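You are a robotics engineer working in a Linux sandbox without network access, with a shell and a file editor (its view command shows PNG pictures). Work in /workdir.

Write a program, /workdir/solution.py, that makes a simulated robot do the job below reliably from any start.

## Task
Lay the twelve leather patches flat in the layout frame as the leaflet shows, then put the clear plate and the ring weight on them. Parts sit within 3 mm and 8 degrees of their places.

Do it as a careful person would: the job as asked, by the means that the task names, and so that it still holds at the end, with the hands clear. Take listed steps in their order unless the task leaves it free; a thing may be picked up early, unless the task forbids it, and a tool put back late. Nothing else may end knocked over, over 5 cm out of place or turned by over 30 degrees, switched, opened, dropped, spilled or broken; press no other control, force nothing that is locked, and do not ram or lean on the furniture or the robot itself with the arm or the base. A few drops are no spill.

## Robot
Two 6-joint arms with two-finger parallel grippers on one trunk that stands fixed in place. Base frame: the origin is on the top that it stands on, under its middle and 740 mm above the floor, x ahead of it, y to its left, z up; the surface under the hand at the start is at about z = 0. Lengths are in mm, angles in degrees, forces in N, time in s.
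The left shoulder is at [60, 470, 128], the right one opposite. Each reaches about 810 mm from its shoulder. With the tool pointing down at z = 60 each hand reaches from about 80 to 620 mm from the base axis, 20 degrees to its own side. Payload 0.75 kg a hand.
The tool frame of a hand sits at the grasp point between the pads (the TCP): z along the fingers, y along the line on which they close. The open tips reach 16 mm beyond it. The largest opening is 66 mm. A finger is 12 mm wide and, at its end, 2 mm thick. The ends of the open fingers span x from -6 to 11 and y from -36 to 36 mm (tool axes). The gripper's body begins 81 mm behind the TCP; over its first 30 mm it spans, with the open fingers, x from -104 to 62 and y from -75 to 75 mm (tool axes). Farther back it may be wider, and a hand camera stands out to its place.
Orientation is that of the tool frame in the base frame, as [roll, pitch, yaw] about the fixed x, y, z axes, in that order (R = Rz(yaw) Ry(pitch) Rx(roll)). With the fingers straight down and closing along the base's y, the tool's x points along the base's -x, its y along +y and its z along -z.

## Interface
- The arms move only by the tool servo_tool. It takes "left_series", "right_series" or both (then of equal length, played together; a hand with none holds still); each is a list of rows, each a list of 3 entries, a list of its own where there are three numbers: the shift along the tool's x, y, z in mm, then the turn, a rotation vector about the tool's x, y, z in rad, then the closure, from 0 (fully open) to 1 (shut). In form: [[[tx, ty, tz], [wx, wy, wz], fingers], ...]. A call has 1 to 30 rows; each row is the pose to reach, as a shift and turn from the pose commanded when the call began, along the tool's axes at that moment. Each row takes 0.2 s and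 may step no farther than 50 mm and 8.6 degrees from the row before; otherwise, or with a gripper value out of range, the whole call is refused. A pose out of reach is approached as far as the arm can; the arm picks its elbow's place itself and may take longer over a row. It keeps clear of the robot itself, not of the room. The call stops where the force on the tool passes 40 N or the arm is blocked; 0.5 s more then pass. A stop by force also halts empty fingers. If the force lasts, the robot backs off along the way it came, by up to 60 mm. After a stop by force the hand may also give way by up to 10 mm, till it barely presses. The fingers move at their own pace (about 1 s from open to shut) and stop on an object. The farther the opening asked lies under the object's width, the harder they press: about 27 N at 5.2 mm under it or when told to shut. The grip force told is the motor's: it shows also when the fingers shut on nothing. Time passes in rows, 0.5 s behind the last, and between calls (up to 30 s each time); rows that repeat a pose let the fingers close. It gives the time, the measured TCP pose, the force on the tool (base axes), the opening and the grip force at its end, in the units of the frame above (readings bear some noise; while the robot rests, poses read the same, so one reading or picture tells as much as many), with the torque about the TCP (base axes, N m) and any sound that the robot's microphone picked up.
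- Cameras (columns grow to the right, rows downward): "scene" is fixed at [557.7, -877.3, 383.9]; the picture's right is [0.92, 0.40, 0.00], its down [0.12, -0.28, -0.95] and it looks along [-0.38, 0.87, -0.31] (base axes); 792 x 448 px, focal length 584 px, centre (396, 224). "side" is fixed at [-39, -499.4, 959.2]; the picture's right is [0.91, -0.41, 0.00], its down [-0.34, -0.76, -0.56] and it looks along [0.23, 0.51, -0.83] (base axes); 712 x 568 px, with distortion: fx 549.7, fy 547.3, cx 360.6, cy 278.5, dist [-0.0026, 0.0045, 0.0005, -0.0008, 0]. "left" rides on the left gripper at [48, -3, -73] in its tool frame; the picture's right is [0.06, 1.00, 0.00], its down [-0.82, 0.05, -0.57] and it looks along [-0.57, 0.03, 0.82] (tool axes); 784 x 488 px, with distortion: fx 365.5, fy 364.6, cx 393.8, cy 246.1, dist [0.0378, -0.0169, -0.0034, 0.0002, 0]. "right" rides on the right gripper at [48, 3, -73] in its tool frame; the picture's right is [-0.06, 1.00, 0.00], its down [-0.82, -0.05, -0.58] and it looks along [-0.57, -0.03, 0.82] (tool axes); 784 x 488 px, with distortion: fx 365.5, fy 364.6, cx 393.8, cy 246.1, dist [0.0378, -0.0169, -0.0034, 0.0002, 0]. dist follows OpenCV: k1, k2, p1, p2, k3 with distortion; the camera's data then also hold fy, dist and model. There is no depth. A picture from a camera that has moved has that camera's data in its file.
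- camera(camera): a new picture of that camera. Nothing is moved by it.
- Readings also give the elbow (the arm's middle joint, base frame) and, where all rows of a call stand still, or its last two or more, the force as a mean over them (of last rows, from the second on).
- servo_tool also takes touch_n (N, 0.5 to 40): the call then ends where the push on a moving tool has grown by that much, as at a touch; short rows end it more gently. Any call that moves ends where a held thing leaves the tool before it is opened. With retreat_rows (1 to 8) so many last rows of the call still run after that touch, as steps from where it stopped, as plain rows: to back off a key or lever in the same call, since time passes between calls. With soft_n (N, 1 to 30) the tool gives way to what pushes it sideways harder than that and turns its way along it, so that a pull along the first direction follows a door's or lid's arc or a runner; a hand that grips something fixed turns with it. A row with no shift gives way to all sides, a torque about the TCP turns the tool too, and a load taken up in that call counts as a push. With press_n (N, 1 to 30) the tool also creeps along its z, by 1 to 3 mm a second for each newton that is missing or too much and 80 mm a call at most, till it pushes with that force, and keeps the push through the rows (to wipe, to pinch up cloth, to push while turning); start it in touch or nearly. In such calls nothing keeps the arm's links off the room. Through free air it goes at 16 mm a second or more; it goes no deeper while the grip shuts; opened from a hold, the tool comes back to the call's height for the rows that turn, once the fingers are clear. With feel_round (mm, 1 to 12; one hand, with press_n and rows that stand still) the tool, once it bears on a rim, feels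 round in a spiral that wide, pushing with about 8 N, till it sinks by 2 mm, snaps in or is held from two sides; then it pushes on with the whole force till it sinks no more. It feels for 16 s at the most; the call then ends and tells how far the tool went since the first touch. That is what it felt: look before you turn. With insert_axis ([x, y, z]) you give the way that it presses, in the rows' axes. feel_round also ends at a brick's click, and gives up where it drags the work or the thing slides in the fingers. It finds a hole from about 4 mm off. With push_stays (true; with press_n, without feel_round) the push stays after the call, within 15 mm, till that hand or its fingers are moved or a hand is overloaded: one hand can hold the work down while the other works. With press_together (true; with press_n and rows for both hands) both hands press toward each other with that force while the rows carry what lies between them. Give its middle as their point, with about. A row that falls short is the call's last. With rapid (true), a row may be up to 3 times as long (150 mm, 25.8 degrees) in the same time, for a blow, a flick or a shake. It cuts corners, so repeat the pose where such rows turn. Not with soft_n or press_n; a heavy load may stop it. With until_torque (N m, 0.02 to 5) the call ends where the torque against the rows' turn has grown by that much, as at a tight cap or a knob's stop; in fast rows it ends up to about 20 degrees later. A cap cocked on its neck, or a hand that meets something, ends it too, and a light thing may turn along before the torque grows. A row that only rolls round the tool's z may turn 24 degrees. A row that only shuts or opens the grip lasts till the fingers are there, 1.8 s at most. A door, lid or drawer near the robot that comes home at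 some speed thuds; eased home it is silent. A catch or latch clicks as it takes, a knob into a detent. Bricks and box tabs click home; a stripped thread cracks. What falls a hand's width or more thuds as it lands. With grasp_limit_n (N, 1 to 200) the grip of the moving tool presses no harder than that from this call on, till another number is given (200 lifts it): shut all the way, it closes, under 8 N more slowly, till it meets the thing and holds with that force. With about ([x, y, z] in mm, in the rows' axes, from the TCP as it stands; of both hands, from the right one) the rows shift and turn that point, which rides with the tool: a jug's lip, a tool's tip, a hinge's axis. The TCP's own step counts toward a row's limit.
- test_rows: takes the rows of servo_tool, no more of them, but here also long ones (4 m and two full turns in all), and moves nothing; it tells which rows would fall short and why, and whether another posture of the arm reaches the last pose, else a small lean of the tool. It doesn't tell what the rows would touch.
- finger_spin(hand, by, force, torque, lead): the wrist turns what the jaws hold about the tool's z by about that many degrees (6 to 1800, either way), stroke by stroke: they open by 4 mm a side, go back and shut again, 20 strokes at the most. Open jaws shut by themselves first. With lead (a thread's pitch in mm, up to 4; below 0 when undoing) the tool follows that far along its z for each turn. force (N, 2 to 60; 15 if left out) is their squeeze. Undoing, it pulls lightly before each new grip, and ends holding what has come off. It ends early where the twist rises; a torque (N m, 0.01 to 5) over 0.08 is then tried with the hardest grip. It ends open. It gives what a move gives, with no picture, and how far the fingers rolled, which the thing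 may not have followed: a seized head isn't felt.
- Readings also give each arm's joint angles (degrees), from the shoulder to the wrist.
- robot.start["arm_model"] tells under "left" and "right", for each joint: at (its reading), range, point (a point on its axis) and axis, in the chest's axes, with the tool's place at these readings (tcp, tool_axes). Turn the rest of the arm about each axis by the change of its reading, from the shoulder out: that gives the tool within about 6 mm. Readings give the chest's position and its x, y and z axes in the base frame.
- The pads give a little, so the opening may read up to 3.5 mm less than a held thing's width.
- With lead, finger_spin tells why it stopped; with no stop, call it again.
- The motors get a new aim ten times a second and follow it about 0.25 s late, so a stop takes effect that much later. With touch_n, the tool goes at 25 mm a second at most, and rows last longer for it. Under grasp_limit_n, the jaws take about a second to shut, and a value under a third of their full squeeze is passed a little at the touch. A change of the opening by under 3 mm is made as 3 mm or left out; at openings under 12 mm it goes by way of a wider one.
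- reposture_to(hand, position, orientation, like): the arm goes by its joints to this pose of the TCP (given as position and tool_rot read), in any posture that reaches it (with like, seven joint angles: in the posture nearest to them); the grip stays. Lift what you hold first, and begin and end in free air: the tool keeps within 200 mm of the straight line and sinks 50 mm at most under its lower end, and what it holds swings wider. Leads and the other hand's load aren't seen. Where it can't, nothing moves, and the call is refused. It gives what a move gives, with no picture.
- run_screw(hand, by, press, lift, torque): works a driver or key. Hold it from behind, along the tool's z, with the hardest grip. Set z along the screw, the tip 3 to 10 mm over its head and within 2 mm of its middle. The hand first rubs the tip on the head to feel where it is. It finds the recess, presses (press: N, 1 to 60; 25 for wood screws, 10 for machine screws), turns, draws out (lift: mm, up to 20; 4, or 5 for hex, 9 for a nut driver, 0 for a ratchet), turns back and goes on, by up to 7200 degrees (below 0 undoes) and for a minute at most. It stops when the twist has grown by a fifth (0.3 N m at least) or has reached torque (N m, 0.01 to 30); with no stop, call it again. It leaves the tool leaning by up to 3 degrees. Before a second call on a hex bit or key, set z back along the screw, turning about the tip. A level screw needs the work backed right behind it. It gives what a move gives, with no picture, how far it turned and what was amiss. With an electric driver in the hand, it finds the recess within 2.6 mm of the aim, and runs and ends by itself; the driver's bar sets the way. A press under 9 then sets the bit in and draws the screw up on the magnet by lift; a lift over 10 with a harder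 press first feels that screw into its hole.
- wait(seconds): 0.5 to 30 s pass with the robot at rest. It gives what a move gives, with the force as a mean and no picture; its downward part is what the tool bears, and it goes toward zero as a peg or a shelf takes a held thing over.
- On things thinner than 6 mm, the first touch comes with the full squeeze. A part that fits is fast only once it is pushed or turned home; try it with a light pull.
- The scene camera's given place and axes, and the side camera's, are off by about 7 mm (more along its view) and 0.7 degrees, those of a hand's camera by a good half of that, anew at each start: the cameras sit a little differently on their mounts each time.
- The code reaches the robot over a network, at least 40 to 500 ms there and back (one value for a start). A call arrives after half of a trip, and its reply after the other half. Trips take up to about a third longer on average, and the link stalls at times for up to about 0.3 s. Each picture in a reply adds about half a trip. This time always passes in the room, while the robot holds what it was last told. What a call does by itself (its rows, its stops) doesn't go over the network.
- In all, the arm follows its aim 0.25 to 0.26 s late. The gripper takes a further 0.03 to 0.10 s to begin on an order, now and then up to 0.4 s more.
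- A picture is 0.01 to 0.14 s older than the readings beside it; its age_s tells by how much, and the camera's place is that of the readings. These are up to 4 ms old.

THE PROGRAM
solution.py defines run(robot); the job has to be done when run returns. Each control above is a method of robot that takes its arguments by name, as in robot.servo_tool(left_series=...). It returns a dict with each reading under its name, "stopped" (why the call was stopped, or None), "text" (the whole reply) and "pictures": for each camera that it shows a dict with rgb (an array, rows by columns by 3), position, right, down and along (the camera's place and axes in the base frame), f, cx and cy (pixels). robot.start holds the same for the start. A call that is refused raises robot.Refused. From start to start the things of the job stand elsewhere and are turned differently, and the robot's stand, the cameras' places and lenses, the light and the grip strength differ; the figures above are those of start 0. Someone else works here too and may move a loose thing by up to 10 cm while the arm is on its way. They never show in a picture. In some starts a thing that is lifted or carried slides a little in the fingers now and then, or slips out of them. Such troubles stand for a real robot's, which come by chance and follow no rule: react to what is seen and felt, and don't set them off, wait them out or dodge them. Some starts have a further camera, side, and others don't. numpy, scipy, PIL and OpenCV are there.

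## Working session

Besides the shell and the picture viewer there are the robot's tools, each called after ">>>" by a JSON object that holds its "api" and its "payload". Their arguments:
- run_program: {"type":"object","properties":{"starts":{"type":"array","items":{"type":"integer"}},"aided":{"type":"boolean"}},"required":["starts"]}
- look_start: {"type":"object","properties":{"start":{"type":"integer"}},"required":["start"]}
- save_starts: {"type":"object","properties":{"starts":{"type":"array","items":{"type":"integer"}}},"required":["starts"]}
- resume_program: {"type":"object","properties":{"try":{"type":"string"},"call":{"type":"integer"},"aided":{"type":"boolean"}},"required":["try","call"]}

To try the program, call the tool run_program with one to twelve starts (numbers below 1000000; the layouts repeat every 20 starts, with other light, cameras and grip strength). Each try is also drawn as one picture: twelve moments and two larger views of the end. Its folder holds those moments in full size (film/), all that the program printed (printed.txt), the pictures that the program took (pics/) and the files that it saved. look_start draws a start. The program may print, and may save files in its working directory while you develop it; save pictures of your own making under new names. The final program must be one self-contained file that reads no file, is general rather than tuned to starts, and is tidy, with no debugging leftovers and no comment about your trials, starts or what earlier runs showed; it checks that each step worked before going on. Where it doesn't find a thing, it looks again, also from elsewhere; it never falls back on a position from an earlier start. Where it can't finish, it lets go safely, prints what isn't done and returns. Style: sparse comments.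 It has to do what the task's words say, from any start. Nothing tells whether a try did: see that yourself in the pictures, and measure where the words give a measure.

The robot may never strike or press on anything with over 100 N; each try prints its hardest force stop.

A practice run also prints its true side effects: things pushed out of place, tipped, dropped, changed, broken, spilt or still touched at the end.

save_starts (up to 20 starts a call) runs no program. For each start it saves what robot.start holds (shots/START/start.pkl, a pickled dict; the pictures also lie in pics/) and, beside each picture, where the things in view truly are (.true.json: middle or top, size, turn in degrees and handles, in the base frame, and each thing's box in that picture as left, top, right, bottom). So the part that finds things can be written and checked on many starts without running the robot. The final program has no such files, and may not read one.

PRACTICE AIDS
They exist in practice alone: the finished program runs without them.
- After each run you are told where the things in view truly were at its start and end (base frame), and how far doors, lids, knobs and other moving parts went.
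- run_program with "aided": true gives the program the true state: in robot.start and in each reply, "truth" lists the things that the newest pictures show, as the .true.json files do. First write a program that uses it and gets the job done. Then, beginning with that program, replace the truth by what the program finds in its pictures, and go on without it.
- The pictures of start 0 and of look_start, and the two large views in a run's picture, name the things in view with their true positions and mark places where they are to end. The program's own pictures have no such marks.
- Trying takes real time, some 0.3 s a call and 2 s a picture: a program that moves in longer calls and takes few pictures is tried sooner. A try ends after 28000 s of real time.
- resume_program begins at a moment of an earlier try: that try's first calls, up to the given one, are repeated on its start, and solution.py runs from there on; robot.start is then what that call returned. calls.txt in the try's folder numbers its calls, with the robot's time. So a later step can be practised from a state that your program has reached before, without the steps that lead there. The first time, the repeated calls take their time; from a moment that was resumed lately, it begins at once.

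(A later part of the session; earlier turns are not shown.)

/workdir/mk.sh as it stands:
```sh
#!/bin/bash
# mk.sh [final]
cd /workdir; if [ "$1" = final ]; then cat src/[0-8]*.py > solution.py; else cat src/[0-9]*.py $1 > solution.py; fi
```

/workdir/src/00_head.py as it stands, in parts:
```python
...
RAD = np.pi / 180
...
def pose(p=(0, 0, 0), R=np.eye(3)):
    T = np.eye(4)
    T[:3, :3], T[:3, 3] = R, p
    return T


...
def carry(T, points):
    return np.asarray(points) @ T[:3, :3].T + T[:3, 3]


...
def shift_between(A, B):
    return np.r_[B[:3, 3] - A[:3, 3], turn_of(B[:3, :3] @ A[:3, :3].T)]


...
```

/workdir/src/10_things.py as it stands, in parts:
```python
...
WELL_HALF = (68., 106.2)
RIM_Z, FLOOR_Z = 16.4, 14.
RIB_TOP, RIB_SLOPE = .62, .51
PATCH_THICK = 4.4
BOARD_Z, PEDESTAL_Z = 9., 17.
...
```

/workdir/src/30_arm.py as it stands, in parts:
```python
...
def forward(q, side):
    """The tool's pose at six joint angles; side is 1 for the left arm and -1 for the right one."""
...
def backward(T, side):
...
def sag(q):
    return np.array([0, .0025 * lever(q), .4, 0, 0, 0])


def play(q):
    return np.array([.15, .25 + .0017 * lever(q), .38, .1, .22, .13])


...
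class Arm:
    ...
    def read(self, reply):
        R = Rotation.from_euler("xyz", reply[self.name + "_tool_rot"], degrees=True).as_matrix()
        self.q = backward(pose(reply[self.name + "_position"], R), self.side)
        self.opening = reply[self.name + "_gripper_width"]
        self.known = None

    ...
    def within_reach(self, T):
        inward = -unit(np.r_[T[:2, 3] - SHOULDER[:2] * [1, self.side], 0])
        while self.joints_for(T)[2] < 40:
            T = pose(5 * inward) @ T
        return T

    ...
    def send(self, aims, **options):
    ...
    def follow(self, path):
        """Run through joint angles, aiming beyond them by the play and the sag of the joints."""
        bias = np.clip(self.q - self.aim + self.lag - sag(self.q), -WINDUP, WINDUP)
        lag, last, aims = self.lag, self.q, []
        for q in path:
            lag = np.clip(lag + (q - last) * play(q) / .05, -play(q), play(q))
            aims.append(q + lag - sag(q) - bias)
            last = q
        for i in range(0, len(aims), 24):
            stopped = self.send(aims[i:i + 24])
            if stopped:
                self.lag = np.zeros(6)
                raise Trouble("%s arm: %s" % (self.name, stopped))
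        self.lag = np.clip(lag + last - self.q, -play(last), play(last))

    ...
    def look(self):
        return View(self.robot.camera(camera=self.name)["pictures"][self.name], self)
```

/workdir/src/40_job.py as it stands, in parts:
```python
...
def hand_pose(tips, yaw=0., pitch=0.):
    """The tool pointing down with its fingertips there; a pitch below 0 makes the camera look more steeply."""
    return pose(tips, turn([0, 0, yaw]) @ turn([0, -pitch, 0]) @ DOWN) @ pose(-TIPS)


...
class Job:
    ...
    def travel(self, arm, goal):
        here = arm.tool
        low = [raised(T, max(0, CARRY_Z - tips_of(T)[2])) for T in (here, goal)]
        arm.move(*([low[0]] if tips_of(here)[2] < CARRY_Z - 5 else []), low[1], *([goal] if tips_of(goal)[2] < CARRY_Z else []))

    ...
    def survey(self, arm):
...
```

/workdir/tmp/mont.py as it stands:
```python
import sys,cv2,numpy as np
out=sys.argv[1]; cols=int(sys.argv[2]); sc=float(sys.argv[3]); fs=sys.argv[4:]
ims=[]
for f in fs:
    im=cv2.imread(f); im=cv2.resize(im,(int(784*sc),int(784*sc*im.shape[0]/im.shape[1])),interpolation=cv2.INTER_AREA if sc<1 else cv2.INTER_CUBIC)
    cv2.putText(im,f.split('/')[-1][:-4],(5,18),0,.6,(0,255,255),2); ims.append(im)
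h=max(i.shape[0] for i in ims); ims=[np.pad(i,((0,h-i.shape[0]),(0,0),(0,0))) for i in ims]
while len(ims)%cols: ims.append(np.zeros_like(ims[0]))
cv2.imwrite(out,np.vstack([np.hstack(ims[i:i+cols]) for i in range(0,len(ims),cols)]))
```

```bash
cd /workdir; cat tmp/core.py; cat runs/009_start4/printed.txt
```

```text
import glob,pickle,time
for _f in sorted(glob.glob('/workdir/src/[0-3]*.py')): exec(compile(open(_f).read(),_f,'exec'))
np.set_printoptions(precision=2,suppress=True,linewidth=180)
class R0:
    def __init__(s,st): s.start=st
def draw(view,*ss):
    im=np.clip(view.rgb[:,:,::-1]*170,0,255).astype(np.uint8); im[view.free==0]=im[view.free==0]//2+np.uint8([40,0,0])
    for s in ss:
        if s is None: continue
        for p,g in zip(*s.debug[:2]): cv2.circle(im,tuple((p*4).round().astype(int)),6,(0,255,0) if g>.5 else (255,0,255),-1,cv2.LINE_AA,2)
    return im
def sheet(ims,cols,sc,out='/workdir/tmp/a.jpg'):
    ims=[cv2.resize(i,None,fx=sc,fy=sc,interpolation=cv2.INTER_AREA) for i in ims]
    while len(ims)%cols: ims.append(ims[0]*0)
    cv2.imwrite(out,np.vstack([np.hstack(ims[i:i+cols]) for i in range(0,len(ims),cols)]))
      [pic 2]
      [pic 4]
      [pic 6]
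      [pic 8]
      [pic 10]
      [pic 12]
      [pic 14]
      [pic 16]
      [pic 18]
      [pic 20]
[array([ 234., -252.]), array([245., 267.]), array([ 309., -251.]), array([320., 353.]), array([ 309., -167.]), array([244., 438.]), array([ 309., -337.]), array([320., 267.]), array([320., 438.]), array([ 233., -166.]), array([ 233., -338.]), array([245., 353.])]
black patch of column 1 right relay 54.0
      [pic 22]
      settle True 1 [ 0.74  0.36  1.63  0.41  0.47 -0.25]
      settle True 4 [-0.15  0.21 -0.1   0.13 -0.35 -0.08]
      [pic 31]
   hold [ 0.59  0.5   0.09  0.12 -0.7  -0.17] 53.1
      settle True 2 [0.79 0.75 0.17 0.27 0.02 0.03]
black patch of column 1 left direct 54.0
      [pic 39]
      settle True 4 [ 0.27 -1.15  0.94 -0.2  -0.05 -0.02]
      settle True 2 [ 0.39  0.08  0.45  0.1  -0.08  0.05]
      [pic 49]
   hold [ 0.49  0.18 -0.9   0.06 -0.08  0.07] 53.1
      [pic 51]
   miss [  2.38  -2.43 -28.37   0.28  -0.12   0.5 ]
      settle True 2 [ 0.04 -0.34  1.08 -0.24 -0.24  0.15]
      settle False 8 [ 0.07  1.4  -0.45  0.16  0.26  0.01]
      [pic 63]
   miss [-0.2   2.35 -0.89  0.21  0.34 -0.11]
      settle True 1 [ 0.25  0.18 -0.7   0.11  0.13 -0.11]
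      [pic 65]
   miss [ 0.53  0.27 -0.74  0.19  0.15  0.09]
      settle True 1 [ 0.26 -0.12 -0.66  0.1   0.27 -0.31]
      [pic 67]
   miss [-0.06 -0.5  -0.6   0.16  0.17 -0.34]
      [pic 70]
   laid 0.9836682 [-0.25  0.97 -0.33 -0.14  0.9  -0.37] 1.2964577940281288
grey patch of column 1 left direct 49.3
      [pic 72]
      settle True 1 [-0.81 -1.17  0.77 -0.1   0.02 -0.29]
      settle True 7 [ 0.13 -0.08 -0.12  0.05  0.13 -0.11]
      [pic 84]
   hold [-0.01  0.18 -0.81 -0.75 -1.39 -0.39] 48.3
      [pic 86]
   miss [  0.99  -1.16 -28.74   0.43  -0.25   0.09]
      settle True 0 [ 0.    1.11 -2.18  0.15 -0.11 -0.27]
      settle True 1 [-0.06  0.18  0.87  0.04  0.24  0.02]
      [pic 89]
   miss [-0.34  0.04  0.79 -0.03  0.   -0.11]
      [pic 92]
   laid 1.0 [ 0.89 -0.16 -0.75  0.43  1.29 -0.27] 0.44094729645907604
brown patch of column 1 right relay 44.4
      [pic 95]
      settle True 2 [-0.11 -0.15  2.45 -0.06 -0.23  0.12]
      settle True 5 [-0.51 -0.49 -0.18  0.19  0.28 -0.11]
      [pic 106]
   hold [-0.12  0.4   0.6   0.4  -0.93 -0.68] 43.5
      settle True 1 [1.14 0.84 0.26 0.35 0.03 0.15]
brown patch of column 1 left direct 44.4
      [pic 113]
      settle True 1 [ 0.82  0.08  1.35 -0.58 -0.2   0.25]
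      settle False 8 [ 1.65 -0.68  0.77 -0.28 -0.03  0.23]
      [pic 126]
   hold [ 3.07  0.33 -1.21  0.06 -0.78  0.32] 43.9
      [pic 128]
   miss [  0.5    1.45 -30.92   0.73   0.04  -0.19]
      settle True 3 [ 0.67  0.85  1.36 -0.15 -0.08  0.09]
      settle False 8 [ 0.73  0.05 -1.03 -0.04 -0.5  -0.2 ]
      [pic 141]
Traceback (most recent call last):
  File "solution.py", line 925, in run
    try: _run(L)
         ~~~~^^^
  File "solution.py", line 891, in run
    job.do_patch(patch)
    ~~~~~~~~~~~~^^^^^^^
  File "solution.py", line 874, in do_patch
    self.lay(arm, patch, hold, width)
    ~~~~~~~~^^^^^^^^^^^^^^^^^^^^^^^^^
  File "solution.py", line 835, in lay
    seat = self.see_frame(view) @ patch.seat
           ~~~~~~~~~~~~~~^^^^^^
  File "solution.py", line 766, in see_frame
    raise Trouble("frame not seen")
<run_path>.Trouble: frame not seen
```

```bash
cd /workdir && ls runs/009_start4 runs/009_start4/pics | head -80; python3 tmp/mont.py tmp/a.jpg 2 0.9 runs/009_start4/pics/128_left.png runs/009_start4/pics/141_left.png runs/009_start4/pics/126_left.png runs/009_start4/pics/067_left.png
```

```text
runs/009_start4:
calls.txt
film
film.png
log.pkl
pics
printed.txt
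solution.py

runs/009_start4/pics:
000_left.json
000_left.png
000_right.json
000_right.png
000_scene.json
000_scene.png
000_side.json
000_side.png
002_right.json
002_right.png
004_right.json
004_right.png
007_right.json
007_right.png
009_right.json
009_right.png
012_right.json
012_right.png
015_left.json
015_left.png
017_left.json
017_left.png
020_left.json
020_left.png
022_left.json
022_left.png
025_left.json
025_left.png
027_right.json
027_right.png
038_right.json
038_right.png
048_left.json
048_left.png
059_left.json
059_left.png
062_left.json
062_left.png
075_left.json
075_left.png
077_left.json
077_left.png
080_left.json
080_left.png
083_left.json
083_left.png
085_left.json
085_left.png
099_left.json
099_left.png
102_left.json
102_left.png
105_left.json
105_left.png
108_left.json
108_left.png
112_right.json
112_right.png
124_right.json
124_right.png
133_left.json
133_left.png
148_left.json
148_left.png
150_left.json
150_left.png
164_left.json
164_left.png[ WARN:0@0.014] global loadsave.cpp:275 findDecoder imread_('runs/009_start4/pics/128_left.png'): can't open/read file: check file path/integrity
Traceback (most recent call last):
  File "/workdir/tmp/mont.py", line 5, in <module>
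    im=cv2.imread(f); im=cv2.resize(im,(int(784*sc),int(784*sc*im.shape[0]/im.shape[1])),interpolation=cv2.INTER_AREA if sc<1 else cv2.INTER_CUBIC)
                                                               ^^^^^^^^
AttributeError: 'NoneType' object has no attribute 'shape'
```

View /workdir/tmp/a.jpg

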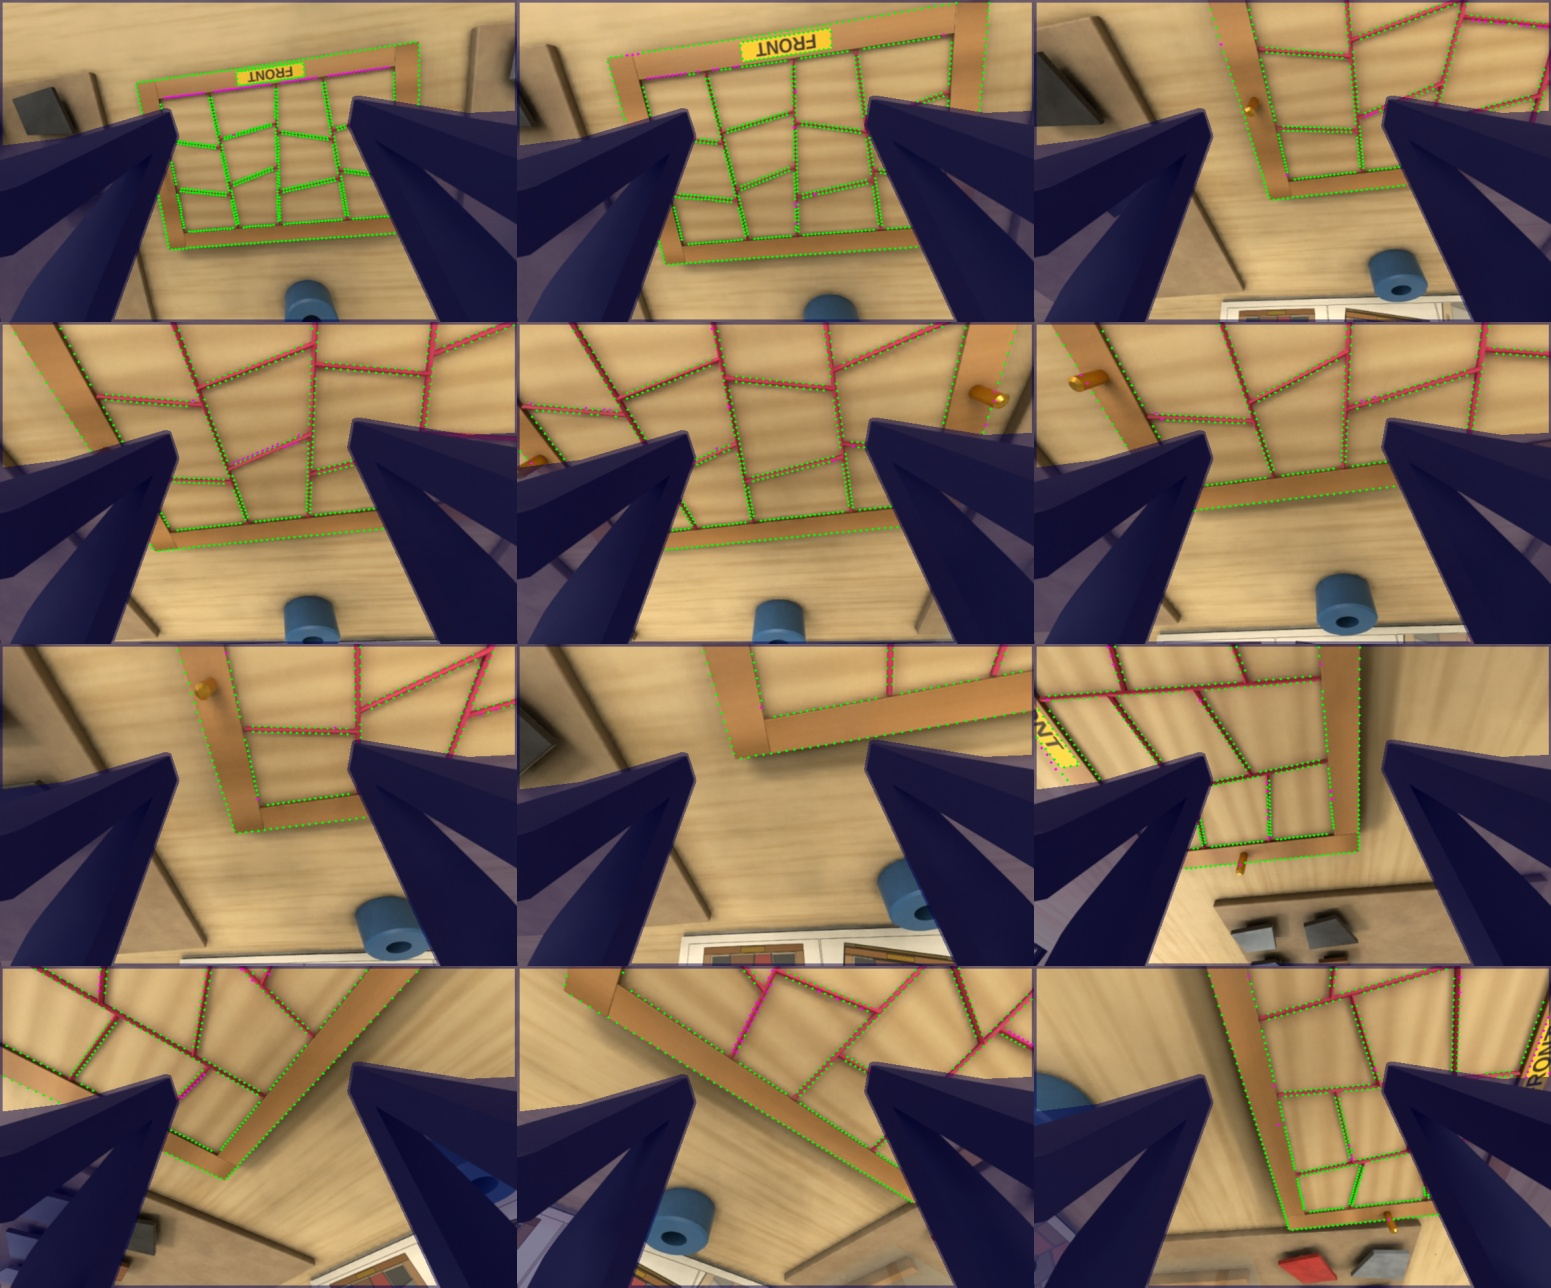

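```bash
cd /workdir && head -30 runs/009_start4/calls.txt | cut -c1-200; tail -22 runs/009_start4/calls.txt | cut -c1-220; python3 tmp/mont.py tmp/a.jpg 2 0.9 runs/009_start4/pics/150_left.png runs/009_start4/pics/164_left.png runs/009_start4/pics/148_left.png runs/009_start4/pics/083_left.png
```

```text
1 2.1 s servo_tool
2 2.2 s camera
3 4.3 s servo_tool
4 4.4 s camera
5 7.0 s servo_tool
6 7.1 s camera
7 10.4 s servo_tool
8 10.4 s camera
9 13.8 s servo_tool
10 13.8 s camera
11 19.0 s servo_tool
12 19.0 s camera
13 21.8 s servo_tool
14 21.9 s camera
15 24.6 s servo_tool
16 24.7 s camera
17 28.0 s servo_tool
18 28.0 s camera
19 30.4 s servo_tool
20 30.4 s camera
21 32.6 s servo_tool
22 32.6 s camera
23 33.8 s servo_tool
24 34.6 s servo_tool
25 35.6 s servo_tool
26 36.4 s servo_tool
27 37.1 s servo_tool
28 37.9 s servo_tool
29 39.7 s servo_tool
30 40.8 s servo_tool
120 131.4 s servo_tool
121 132.2 s servo_tool
122 133.0 s servo_tool
123 133.7 s servo_tool
124 135.5 s servo_tool
125 136.9 s servo_tool
126 136.9 s camera
127 140.0 s servo_tool
128 140.0 s camera
129 141.1 s servo_tool
130 141.8 s servo_tool
131 142.6 s servo_tool
132 143.4 s servo_tool
133 144.2 s servo_tool
134 144.9 s servo_tool
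135 145.7 s servo_tool
136 146.4 s servo_tool
137 147.2 s servo_tool
138 148.0 s servo_tool
139 148.8 s servo_tool
140 149.5 s servo_tool
141 149.6 s camera
```

View /workdir/tmp/a.jpg

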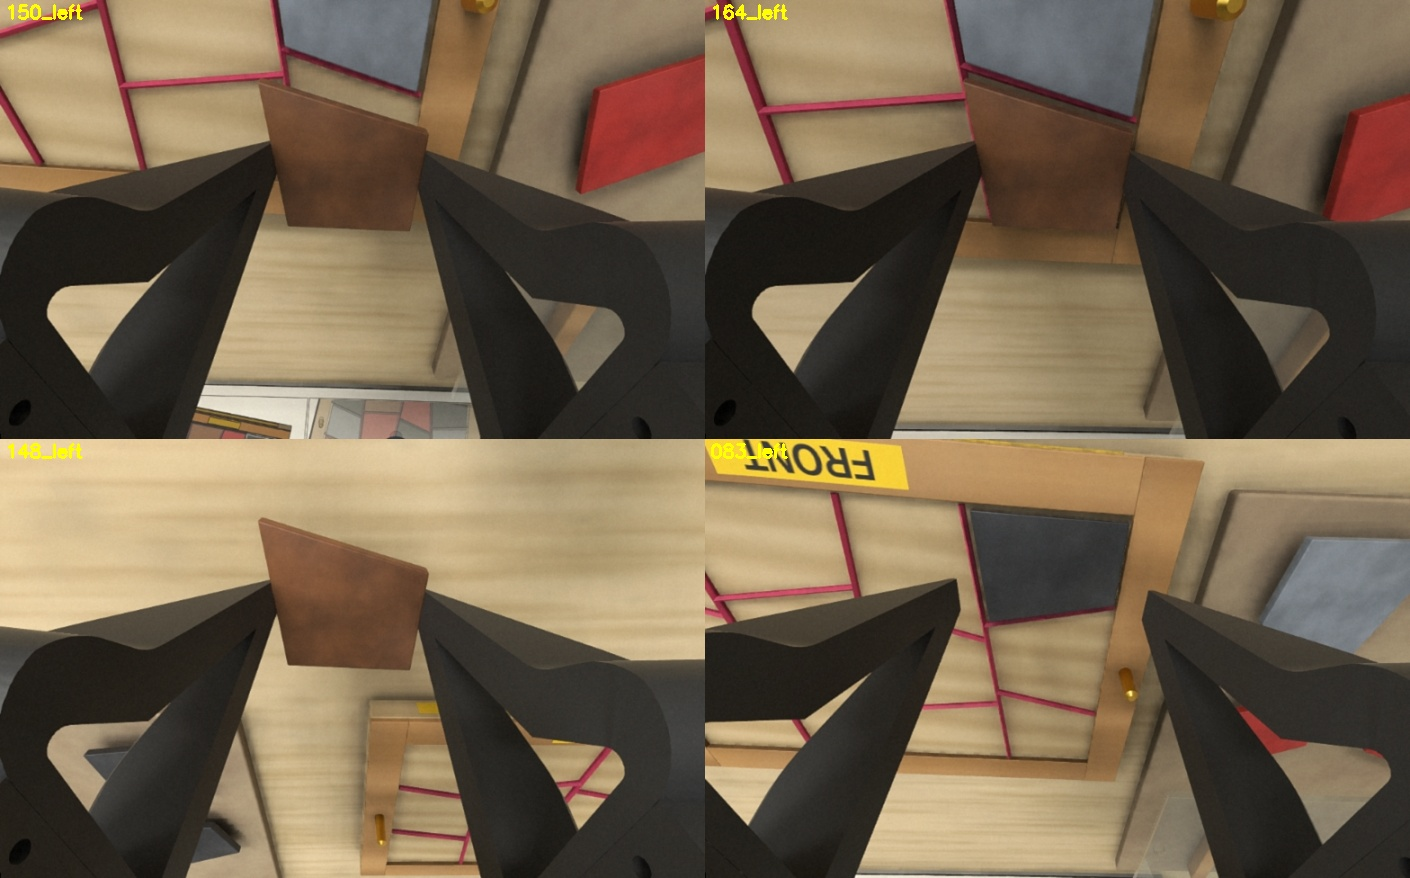

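```bash
cd /workdir && cat > tmp/replay.py <<'E'
# usage: exec after core; Replay(run_dir) acts as robot
import glob,pickle,os,re
class Done(BaseException): pass
class Replay:
    class Refused(Exception): pass
    def __init__(s,d):
        s.d=glob.glob('/workdir/runs/%03d_*'%d)[0] if isinstance(d,int) else d
        s.log=pickle.load(open(s.d+'/log.pkl','rb')); s.n=0
        files=[f for f in sorted(glob.glob(s.d+'/pics/*.png'),key=lambda f:int(os.path.basename(f).split('_')[0])) if not os.path.basename(f).startswith('000_')]
        cams=[i for i,l in enumerate(s.log) if l[0]=='camera']
        s.file=dict(zip(cams,files))
        s.start=dict(s.log[0][2]); s.start['pictures']={k:dict(v,rgb=cv2.imread(s.d+'/pics/000_%s.png'%k)[:,:,::-1].copy()) for k,v in s.start['pictures'].items()}
        s.last=s.start
    def reply(s,i):
        d=dict(s.log[i][2])
        if i in s.file: d['pictures']={k:dict(v,rgb=cv2.imread(s.file[i])[:,:,::-1].copy()) for k,v in d['pictures'].items()}
        return d
    def camera(s,camera):
        if s.n+1>=len(s.log): raise Done()
        while s.log[s.n+1][0]!='camera':
            s.n+=1; s.last=s.log[s.n][2]; s.skipped(s.last)
            if s.n+1>=len(s.log): raise Done()
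        s.n+=1
        if s.log[s.n][1]['camera']!=camera: print('REPLAY DIVERGED at',s.n); raise Done()
        return s.reply(s.n)
    def skipped(s,r): pass
    def servo_tool(s,**kw):
        if s.n+1>=len(s.log): raise Done()
        if s.log[s.n+1][0]!='camera': s.n+=1; s.last=s.log[s.n][2]
        return dict(s.last,stopped=s.last.get('stopped'))
    wait=servo_tool
E
cat > tmp/t5.py <<'E'
exec(open('/workdir/tmp/core.py').read()); exec(open('/workdir/tmp/replay.py').read())
R=Replay(9)
import sys
aim=None
for i in list(range(51,68))+list(range(113,141)):
    n,kw,r=R.log[i]
    if n!='servo_tool': continue
    Rm=Rotation.from_euler('xyz',r['left_tool_rot'],degrees=True).as_matrix()
    q=backward(pose(r['left_position'],Rm),1)
    rows=kw['left_series']
    print(i,len(rows),np.array(rows[-1][0]),np.array(rows[-1][1])/RAD,'| pos',np.array(r['left_position']),'q',q,'F',np.array(r['left_contact_force']))
E
python3 tmp/t5.py; head -c 900 shots/4/pics/*left.true.json
```

```text
52 2 [-1.49  3.61 29.76] [-1.55  0.36 -0.74] | pos [239.1 147.7  51.3] q [ 59.68   9.55 113.41   2.85  54.66  61.81] F [ 0.4 -0.9  3.1]
53 1 [-0.25 -3.26  5.16] [-0.36  0.34  0.22] | pos [237.7 148.2  41.6] q [ 59.63  11.11 113.35   3.3   54.47  61.48] F [-2.5  4.2 -0.4]
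54 1 [ -1.2   -3.65 -12.99] [ 1.38 -1.02  0.2 ] | pos [239.5 146.5  43.9] q [ 59.64  11.12 112.8    3.02  54.78  61.46] F [-1.2  1.3 -2.7]
55 1 [ 2.01  6.16 19.5 ] [-1.65  0.66 -0.31] | pos [240.6 145.3  38.6] q [ 59.72  11.69 113.19   2.78  53.35  62.12] F [ 0.4 -1.4  1.5]
56 1 [ 1.78  2.17 -0.02] [-0.62  0.51  0.26] | pos [240.3 146.7  37.7] q [ 59.72  11.72 113.35   2.61  53.43  62.12] F [ 1.1 -0.5  1.5]
57 1 [ 0.42 -0.95 -0.  ] [0.27 0.12 0.19] | pos [238.5 146.2  36.8] q [ 59.83  11.9  113.3    3.    53.59  61.7 ] F [0.3 0.7 2.8]
58 1 [ -2.98  -1.48 -10.3 ] [ 1.6  -1.   -0.26] | pos [238.5 146.4  36.9] q [ 59.81  11.86 113.33   3.    53.6   61.69] F [ 2.4 -3.9 -0.3]
59 1 [-1.1  -0.32 -1.26] [ 0.34 -0.27 -0.13] | pos [240.  148.1  36.3] q [ 59.57  11.76 113.61   2.79  53.32  61.66] F [ 1.9 -3.5 -0.1]
60 1 [ 0.18 -5.75 -4.11] [ 0.84 -0.22  0.13] | pos [240.1 148.   36.5] q [ 59.57  11.76 113.57   2.79  53.37  61.66] F [ 0.2  2.3 -1.4]
61 1 [ 0.61 -1.9  -1.56] [ 0.36 -0.06 -0.  ] | pos [239.3 145.4  37.3] q [ 59.91  11.77 113.37   2.73  53.18  62.03] F [-0.8  0.6 -2.9]
62 1 [-0.3   1.88 -0.01] [-0.54 -0.09 -0.15] | pos [239.5 144.9  38.6] q [ 59.92  11.59 113.34   2.73  53.17  62.05] F [ 0.4 -1.9 -1.5]
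64 1 [1.62 6.08 2.45] [-0.58  0.67  0.11] | pos [239.1 147.   38.4] q [ 59.73  11.39 113.68   2.9   53.22  61.76] F [ 2.3 -4.6 -1.2]
66 1 [-1.01  0.45 -0.  ] [-0.13 -0.29 -0.23] | pos [239.3 147.4  38.3] q [ 59.76  11.38 113.72   2.72  53.22  62.29] F [ 1.9 -3.1 -2.1]
114 4 [-0.04 -2.08 43.63] [0.03 0.19 1.22] | pos [126.  -66.1  28.5] q [82.09 42.89 62.4   2.51 73.89 82.73] F [-0.5 -0.1  1.9]
115 1 [ 1.5   0.83 -0.01] [-0.24  0.43  0.55] | pos [123.8 -66.2  27.9] q [82.17 42.88 62.56  2.95 73.73 81.89] F [ 0.2 -1.5  2.4]
116 2 [-3.31  1.31 14.95] [ 0.23 -0.38 -0.52] | pos [123.7 -66.1  18.3] q [82.31 43.21 63.84  2.6  71.76 82.05] F [ 0.5  0.1 14.5]
117 1 [ -0.4   -4.14 -20.24] [ 2.31 -0.08 -0.23] | pos [123.8 -66.2  18.4] q [82.26 43.08 64.07  2.73 71.47 82.05] F [ 0.3 -3.3  0.2]
118 1 [-0.84  0.18 -1.03] [ 0.08  0.06 -0.23] | pos [123.5 -67.1  18.5] q [82.25 43.04 64.15  2.87 71.15 82.31] F [ 0.1 -7.1  4.2]
119 1 [-1.49  1.54 -0.98] [-0.36 -0.13  0.2 ] | pos [123.6 -66.8  18.5] q [82.2  42.91 64.4   3.   70.95 82.21] F [  0.4 -10.6   2.2]
120 1 [-1.38 -0.64  1.93] [-0.39 -0.12  0.07] | pos [126.5 -65.3  18.4] q [81.99 42.87 64.48  2.64 71.17 82.21] F [-0.1 -1.  -0.3]
121 1 [ 3.13  2.72 13.62] [-1.57  0.4   0.23] | pos [126.1 -64.4  18.3] q [82.   42.9  64.43  2.7  71.49 82.2 ] F [-0.2  3.9  3.5]
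122 1 [ 1.43 -1.81 -0.43] [0.32 0.07 0.17] | pos [126.1 -64.5  18.4] q [82.01 43.07 64.08  2.67 71.87 82.12] F [-0.8  8.7  2.7]
123 1 [  2.35  -2.86 -18.31] [ 2.03 -0.12  0.12] | pos [123.  -65.4  18.6] q [82.3  43.03 64.13  2.81 71.68 82.08] F [-0.3 -3.2 -0.6]
124 2 [0. 0. 0.] [-0. -0.  0.] | pos [122.5 -66.4  19.2] q [82.4  43.03 64.01  2.73 71.58 82.3 ] F [ 0.3  2.5 -0.4]
125 4 [  3.05  -3.14 -48.75] [0.23 0.1  0.5 ] | pos [121.4 -63.7  59.1] q [82.39 40.64 60.54  2.87 78.18 82.05] F [-0.5  0.6 -2.7]
127 12 [-211.58  214.96  -20.14] [ 1.02 -2.36 -2.8 ] | pos [329.8 148.7  69.4] q [48.24 16.64 98.97  4.11 62.77 49.47] F [ 3.5 -4.9 -0.3]
129 2 [ 0.16  4.36 32.84] [-1.75  0.73  0.03] | pos [332.6 148.5  51.1] q [ 48.17  18.27 100.36   3.78  59.28  49.43] F [ 0.3 -0.5  2.1]
130 1 [2.25 2.45 5.24] [-1.01  0.67  0.08] | pos [330.6 150.3  43.1] q [ 48.24  19.25 100.53   3.69  59.36  49.33] F [-1.3  1.6 -0.3]
131 1 [ -2.43  -4.93 -16.38] [ 1.76 -1.45  0.05] | pos [329.5 149.7  42.9] q [ 48.47  19.31 100.47   3.53  59.49  49.64] F [-1.   0.8 -2.9]
132 1 [-1.7   0.18 -3.14] [ 0.44 -0.15 -0.11] | pos [330.  149.   44.4] q [ 48.46  19.19 100.34   3.59  59.53  49.61] F [ 0.6 -0.9 -2.3]
133 1 [ 1.18  5.57 21.33] [-1.38  1.08 -0.28] | pos [334.  148.7  42.7] q [ 48.01  19.38 100.44   3.79  58.49  48.92] F [ 1.1 -1.   2.1]
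134 1 [3.05 1.66 3.84] [-0.58  0.25 -0.2 ] | pos [332.9 150.6  39.5] q [ 48.04  19.52 100.9    3.58  58.21  49.63] F [ 1.  -0.3  1.8]
135 1 [3.08 0.04 0.71] [-0.32  0.49  0.4 ] | pos [329.  151.2  37.1] q [ 48.42  19.58 101.32   3.48  58.31  49.75] F [ 0.2 -1.2  1.7]
136 1 [-4.12 -2.88 -4.62] [ 0.77 -0.44 -0.06] | pos [328.3 151.7  37. ] q [ 48.34  19.57 101.37   3.76  58.47  49.43] F [-3.6  2.8  0.3]
137 1 [-3.17 -2.49 -0.94] [ 0.45 -0.6  -0.1 ] | pos [331.3 149.5  39.3] q [ 48.23  19.58 100.85   3.76  58.35  49.33] F [-3.9  3.4  0.3]
138 1 [ 1.5   1.48 -0.01] [-0.43  0.43 -0.05] | pos [331.5 149.5  39.5] q [ 48.21  19.58 100.8    3.76  58.39  49.32] F [-2.3  4.4 -0.3]
139 1 [ 0.93  0.19 -0.  ] [-0.05  0.27 -0.08] | pos [331.4 149.6  39.6] q [ 48.2   19.63 100.7    3.77  58.59  49.21] F [-2.   3.3  0.3]
140 1 [ 0.53  0.3  -0.  ] [-0.09  0.15 -0.12] | pos [330.2 149.8  39.9] q [ 48.19  19.63 100.65   4.04  58.97  49.38] F [-1.1  2.8 -1.3]
{"time_s": 0.0, "things": [{"name": "layout frame", "centre": [285.0, 71.0, 19.0], "size": [250.0, 170.0, 37.0], "yaw": -91.0, "tilt": 0, "foot_top_z": [0.0, 37.0], "box": [-4, -3, 214, 101]}, {"name": "leather patch", "centre": [236.0, -257.0, 19.0], "size": [55.0, 43.0, 4.0], "yaw": -83.0, "tilt": 0, "foot_top_z": [17.0, 22.0]}, {"name": "leather patch", "centre": [247.0, 263.0, 19.0], "size": [50.0, 57.0, 4.0], "yaw": -102.0, "tilt": 0, "foot_top_z": [17.0, 22.0]}, {"name": "leather patch", "centre": [307.0, -259.0, 19.0], "size": [46.0, 45.0, 4.0], "yaw": -86.0, "tilt": 0, "foot_top_z": [17.0, 22.0]}, {"name": "leather patch", "centre": [325.0, 351.0, 19.0], "size": [47.0, 51.0, 4.0], "yaw": -96.0, "tilt": 0, "foot_top_z": [17.0, 22.0], "box": [344, 13, 394, 82]}, {"name": "leather patch", "centre": [308.0, -171.0, 19.0], "size": [56.0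, 55.0, 4.0], "yaw": -77.0, "tilt": 0, "foot_top_
```

```bash
cd /workdir && cat > solution.py <<'E'
def run(robot):
    for c in ("left", "scene"):
        r = robot.camera(camera=c)
        for t in r.get("truth", []): print(t)
E
```

```text
(no output)
```

>>> {"api": "resume_program", "payload": {"try": "009_start4", "call": 126, "aided": true}}

```text
start 4: the program ran to its end; ended at 137 s after 2 calls; force stops 0; side effects: pw patch2 is still touched; picture: runs/010_start4/film.png
truly, at the start (base frame, mm): layout frame middle [285.0, 71.0, 19.0], turned -91.0 degrees; leather patch middle [236.0, -257.0, 19.0], turned -83.0 degrees; leather patch middle [247.0, 263.0, 19.0], turned -102.0 degrees; leather patch middle [307.0, -259.0, 19.0], turned -86.0 degrees; leather patch middle [325.0, 351.0, 19.0], turned -96.0 degrees; leather patch middle [308.0, -171.0, 19.0], turned -77.0 degrees; leather patch middle [245.0, 437.0, 19.0], turned -99.0 degrees; leather patch middle [310.0, -343.0, 19.0], turned -87.0 degrees; leather patch middle [324.0, 267.0, 19.0], turned -79.0 degrees; leather patch middle [321.0, 438.0, 19.0], turned -104.0 degrees; leather patch middle [236.0, -172.0, 19.0], turned -84.0 degrees; leather patch middle [231.0, -343.0, 19.0], turned -95.0 degrees; leather patch middle [244.0, 353.0, 19.0], turned -80.0 degrees; pressing plate middle [447.0, 352.0, 51.0], turned -90.0 degrees; ring weight middle [478.0, -227.0, 25.0], turned -35.0 degrees; patch board middle [365.0, 352.0, 11.0], turned -90.0 degrees
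truly, at the end (base frame, mm): layout frame middle [285.0, 72.0, 19.0], turned -91.0 degrees; leather patch middle [242.0, 150.0, 18.0], turned -92.0 degrees; leather patch middle [286.0, 150.0, 18.0], turned -92.0 degrees; leather patch middle [122.0, -62.0, 43.0], turned -93.0 degrees; leather patch middle [325.0, 351.0, 19.0], turned -96.0 degrees; leather patch middle [308.0, -171.0, 19.0], turned -77.0 degrees; leather patch middle [245.0, 437.0, 19.0], turned -99.0 degrees; leather patch middle [310.0, -343.0, 19.0], turned -87.0 degrees; leather patch middle [324.0, 267.0, 19.0], turned -79.0 degrees; leather patch middle [321.0, 438.0, 19.0], turned -104.0 degrees; leather patch middle [236.0, -172.0, 19.0], turned -84.0 degrees; leather patch middle [231.0, -343.0, 19.0], turned -95.0 degrees; leather patch middle [244.0, 353.0, 19.0], turned -80.0 degrees; pressing plate middle [447.0, 352.0, 51.0], turned -90.0 degrees; ring weight middle [478.0, -227.0, 25.0], turned -35.0 degrees; patch board middle [351.0, -259.0, 9.0], turned -91.0 degrees
, 81.0]}
{'name': 'ring weight', 'centre': [478.0, -227.0, 25.0], 'size': [54.0, 54.0, 32.0], 'yaw': -35.0, 'tilt': 0, 'foot_top_z': [9.0, 41.0]}
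{'name': 'patch board', 'centre': [351.0, -259.0, 9.0], 'size': [270.0, 305.0, 17.0], 'yaw': -91.0, 'tilt': 0, 'foot_top_z': [0.0, 17.0]}
{'name': 'layout frame', 'centre': [285.0, 72.0, 19.0], 'size': [250.0, 170.0, 37.0], 'yaw': -91.0, 'tilt': 0, 'foot_top_z': [0.0, 37.0]}
{'name': 'leather patch', 'centre': [242.0, 150.0, 18.0], 'size': [55.0, 43.0, 4.0], 'yaw': -92.0, 'tilt': 0, 'foot_top_z': [16.0, 21.0]}
{'name': 'leather patch', 'centre': [286.0, 150.0, 18.0], 'size': [50.0, 57.0, 4.0], 'yaw': -92.0, 'tilt': 0, 'foot_top_z': [16.0, 21.0]}
{'name': 'leather patch', 'centre': [122.0, -62.0, 43.0], 'size': [46.0, 45.0, 4.0], 'yaw': -93.0, 'tilt': 1, 'foot_top_z': [41.0, 46.0]}
{'name': 'leather patch', 'centre': [325.0, 351.0, 19.0], 'size': [47.0, 51.0, 4.0], 'yaw': -96.0, 'tilt': 0, 'foot_top_z': [17.0, 22.0]}
{'name': 'leather patch', 'centre': [308.0, -171.0, 19.0], 'size': [56.0, 55.0, 4.0], 'yaw': -77.0, 'tilt': 0, 'foot_top_z': [17.0, 22.0]}
{'name': 'leather patch', 'centre': [245.0, 437.0, 19.0], 'size': [63.0, 38.0, 4.0], 'yaw': -99.0, 'tilt': 0, 'foot_top_z': [17.0, 22.0]}
{'name': 'leather patch', 'centre': [310.0, -343.0, 19.0], 'size': [58.0, 39.0, 4.0], 'yaw': -87.0, 'tilt': 0, 'foot_top_z': [17.0, 22.0]}
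{'name': 'leather patch', 'centre': [324.0, 267.0, 19.0], 'size': [52.0, 52.0, 4.0], 'yaw': -79.0, 'tilt': 0, 'foot_top_z': [17.0, 22.0]}
{'name': 'leather patch', 'centre': [321.0, 438.0, 19.0], 'size': [46.0, 55.0, 4.0], 'yaw': -104.0, 'tilt': 0, 'foot_top_z': [17.0, 22.0]}
{'name': 'leather patch', 'centre': [236.0, -172.0, 19.0], 'size': [47.0, 47.0, 4.0], 'yaw': -84.0, 'tilt': 0, 'foot_top_z': [17.0, 22.0]}
{'name': 'leather patch', 'centre': [231.0, -343.0, 19.0], 'size': [50.0, 56.0, 4.0], 'yaw': -95.0, 'tilt': 0, 'foot_top_z': [17.0, 22.0]}
{'name': 'leather patch', 'centre': [244.0, 353.0, 19.0], 'size': [52.0, 42.0, 4.0], 'yaw': -80.0, 'tilt': 0, 'foot_top_z': [17.0, 22.0]}
{'name': 'pressing plate', 'centre': [447.0, 352.0, 51.0], 'size': [250.0, 140.0, 60.0], 'yaw': -90.0, 'tilt': 0, 'foot_top_z': [21.0, 81.0]}
{'name': 'ring weight', 'centre': [478.0, -227.0, 25.0], 'size': [54.0, 54.0, 32.0], 'yaw': -35.0, 'tilt': 0, 'foot_top_z': [9.0, 41.0]}
{'name': 'patch board', 'centre': [351.0, -259.0, 9.0], 'size': [270.0, 305.0, 17.0], 'yaw': -91.0, 'tilt': 0, 'foot_top_z': [0.0, 17.0]}
```

```bash
cd /workdir && sed -i 's/^RIM_Z, FLOOR_Z = 16.4, 14./RIM_Z, FLOOR_Z = 18.4, 16./; s/^PATCH_THICK = 4.4/PATCH_THICK = 4.5/' src/10_things.py
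cat > tmp/e5.py <<'E'

def _run(robot):
    job = Job(robot)
    tr = {t['name']: t for t in robot.r.camera(camera='scene')['truth'] + robot.r.camera(camera='left')['truth']}
    P, Rg = np.array(tr['pressing plate']['centre']), np.array(tr['ring weight']['centre'])
    print(P, Rg)
    r, l = job.arms
    job.survey(r)
    for d, z, yaw, pitch in (((-60, 0), 150, 0, -10), ((-30, 0), 90, 0, 0), ((0, 0), 60, 0, 0), ((0, 0), 50, 30, 15)):
        job.travel(r, r.within_reach(hand_pose([*(Rg[:2] + d), z], yaw, pitch))); r.look()
    job.survey(l)
    for v, z, yaw in ((116, 50, 0), (116, 50, -70), (-116, 50, -30), (0, 60, 0)):
        job.travel(l, l.within_reach(hand_pose(carry(job.frame.pose, [10, v, z]), yaw, 0))); l.look()
    job.travel(l, hand_pose([280, 300, 150]))
    for d, z, yaw, pitch in (((-60, 0), 190, 0, -10), ((0, 0), 150, 0, -10), ((0, 0), 100, 0, 0), ((0, 0), 60, 0, 0), ((0, 0), 100, 0, 0), ((10, 116), 100, 0, 0), ((10, 116), 50, 0, 0), ((10, 116), 100, 0, 0), ((10, -116), 100, 0, 0), ((10, -116), 50, 0, 0), ((10, -116), 45, -60, 0), ((10, -116), 100, 0, 0)):
        job.travel(l, l.within_reach(hand_pose([*(P[:2] + d), z], yaw, pitch))); l.look()
E
./mk.sh tmp/e5.py; sed -i 's/tr = {t.*/tr = {t["name"]: t for t in robot.start["truth"]}/' tmp/e5.py; ./mk.sh tmp/e5.py
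```

```text
(no output)
```

>>> {"api": "run_program", "payload": {"starts": [4], "aided": true}}

```text
start 4: the program ran to its end; ended at 4 s after 5 calls; force stops 0; side effects: none; picture: runs/011_start4/film.png
truly, at the start (base frame, mm): layout frame middle [285.0, 71.0, 19.0], turned -91.0 degrees; leather patch middle [236.0, -257.0, 19.0], turned -83.0 degrees; leather patch middle [247.0, 263.0, 19.0], turned -102.0 degrees; leather patch middle [307.0, -259.0, 19.0], turned -86.0 degrees; leather patch middle [325.0, 351.0, 19.0], turned -96.0 degrees; leather patch middle [308.0, -171.0, 19.0], turned -77.0 degrees; leather patch middle [245.0, 437.0, 19.0], turned -99.0 degrees; leather patch middle [310.0, -343.0, 19.0], turned -87.0 degrees; leather patch middle [324.0, 267.0, 19.0], turned -79.0 degrees; leather patch middle [321.0, 438.0, 19.0], turned -104.0 degrees; leather patch middle [236.0, -172.0, 19.0], turned -84.0 degrees; leather patch middle [231.0, -343.0, 19.0], turned -95.0 degrees; leather patch middle [244.0, 353.0, 19.0], turned -80.0 degrees; pressing plate middle [447.0, 352.0, 51.0], turned -90.0 degrees; ring weight middle [478.0, -227.0, 25.0], turned -35.0 degrees; patch board middle [365.0, 352.0, 11.0], turned -90.0 degrees
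truly, at the end (base frame, mm): layout frame middle [285.0, 71.0, 19.0], turned -91.0 degrees; leather patch middle [236.0, -257.0, 19.0], turned -83.0 degrees; leather patch middle [247.0, 263.0, 19.0], turned -102.0 degrees; leather patch middle [307.0, -259.0, 19.0], turned -86.0 degrees; leather patch middle [325.0, 351.0, 19.0], turned -96.0 degrees; leather patch middle [308.0, -171.0, 19.0], turned -77.0 degrees; leather patch middle [245.0, 437.0, 19.0], turned -99.0 degrees; leather patch middle [310.0, -343.0, 19.0], turned -87.0 degrees; leather patch middle [324.0, 267.0, 19.0], turned -79.0 degrees; leather patch middle [321.0, 438.0, 19.0], turned -104.0 degrees; leather patch middle [236.0, -172.0, 19.0], turned -84.0 degrees; leather patch middle [231.0, -343.0, 19.0], turned -95.0 degrees; leather patch middle [244.0, 353.0, 19.0], turned -80.0 degrees; pressing plate middle [447.0, 352.0, 51.0], turned -90.0 degrees; ring weight middle [478.0, -227.0, 25.0], turned -35.0 degrees; patch board middle [365.0, 352.0, 11.0], turned -90.0 degrees
[447. 352.  51.] [ 478. -227.   25.]
      [pic 2]
      [pic 4]
Traceback (most recent call last):
  File "solution.py", line 925, in run
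    try: _run(L)
         ~~~~^^^
  File "solution.py", line 935, in _run
    job.survey(r)
    ~~~~~~~~~~^^^
  File "solution.py", line 790, in survey
    self.travel(arm, arm.within_reach(hand_pose(carry(self.frame.pose, place), yaw, pitch)))
    ~~~~~~~~~~~^^^^^^^^^^^^^^^^^^^^^^^^^^^^^^^^^^^^^^^^^^^^^^^^^^^^^^^^^^^^^^^^^^^^^^^^^^^^^
  File "solution.py", line 772, in travel
    arm.move(*([low[0]] if tips_of(here)[2] < CARRY_Z - 5 else []), low[1], *([goal] if tips_of(goal)[2] < CARRY_Z else []))
    ~~~~~~~~^^^^^^^^^^^^^^^^^^^^^^^^^^^^^^^^^^^^^^^^^^^^^^^^^^^^^^^^^^^^^^^^^^^^^^^^^^^^^^^^^^^^^^^^^^^^^^^^^^^^^^^^^^^^^^^^
  File "solution.py", line 651, in move
    self.follow(path)
    ~~~~~~~~~~~^^^^^^
  File "solution.py", line 630, in follow
    stopped = self.send(aims[i:i + 24])
  File "solution.py", line 614, in send
    reply = self.robot.servo_tool(**{self.name + "_series": rows}, **options)
  File "solution.py", line 913, in f
    d = getattr(s.r, name)(**kw); s.n += 1; s.log.append((name, kw, s.strip(d)))
Refused: row 1 steps farther than a row can; nothing moved
```

```bash
cd /workdir && python3 - <<'E'
import re
s=open('src/30_arm.py').read()
old=s[s.index("        lag, last, aims = self.lag, self.q, []"):s.index("            if stopped:\n                self.lag")]
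new='''        lag, last, aims = self.lag, self.q, [self.aim]
        for q in path:
            lag = np.clip(lag + (q - last) * play(q) / .05, -play(q), play(q))
            aim, last = q + lag - sag(q) - bias, q
            gap = shift_between(forward(aims[-1], self.side), forward(aim, self.side))
            parts = int(max(norm(gap[:3]) / 45, norm(gap[3:]) / 8)) + 1
            aims += list(np.linspace(aims[-1], aim, parts + 1)[1:])
        for i in range(1, len(aims), 30):
            stopped = self.send(aims[i:i + 30])
'''
s=s.replace(old,new)
open('src/30_arm.py','w').write(s)
E
./mk.sh tmp/e5.py
```

```text
(no output)
```

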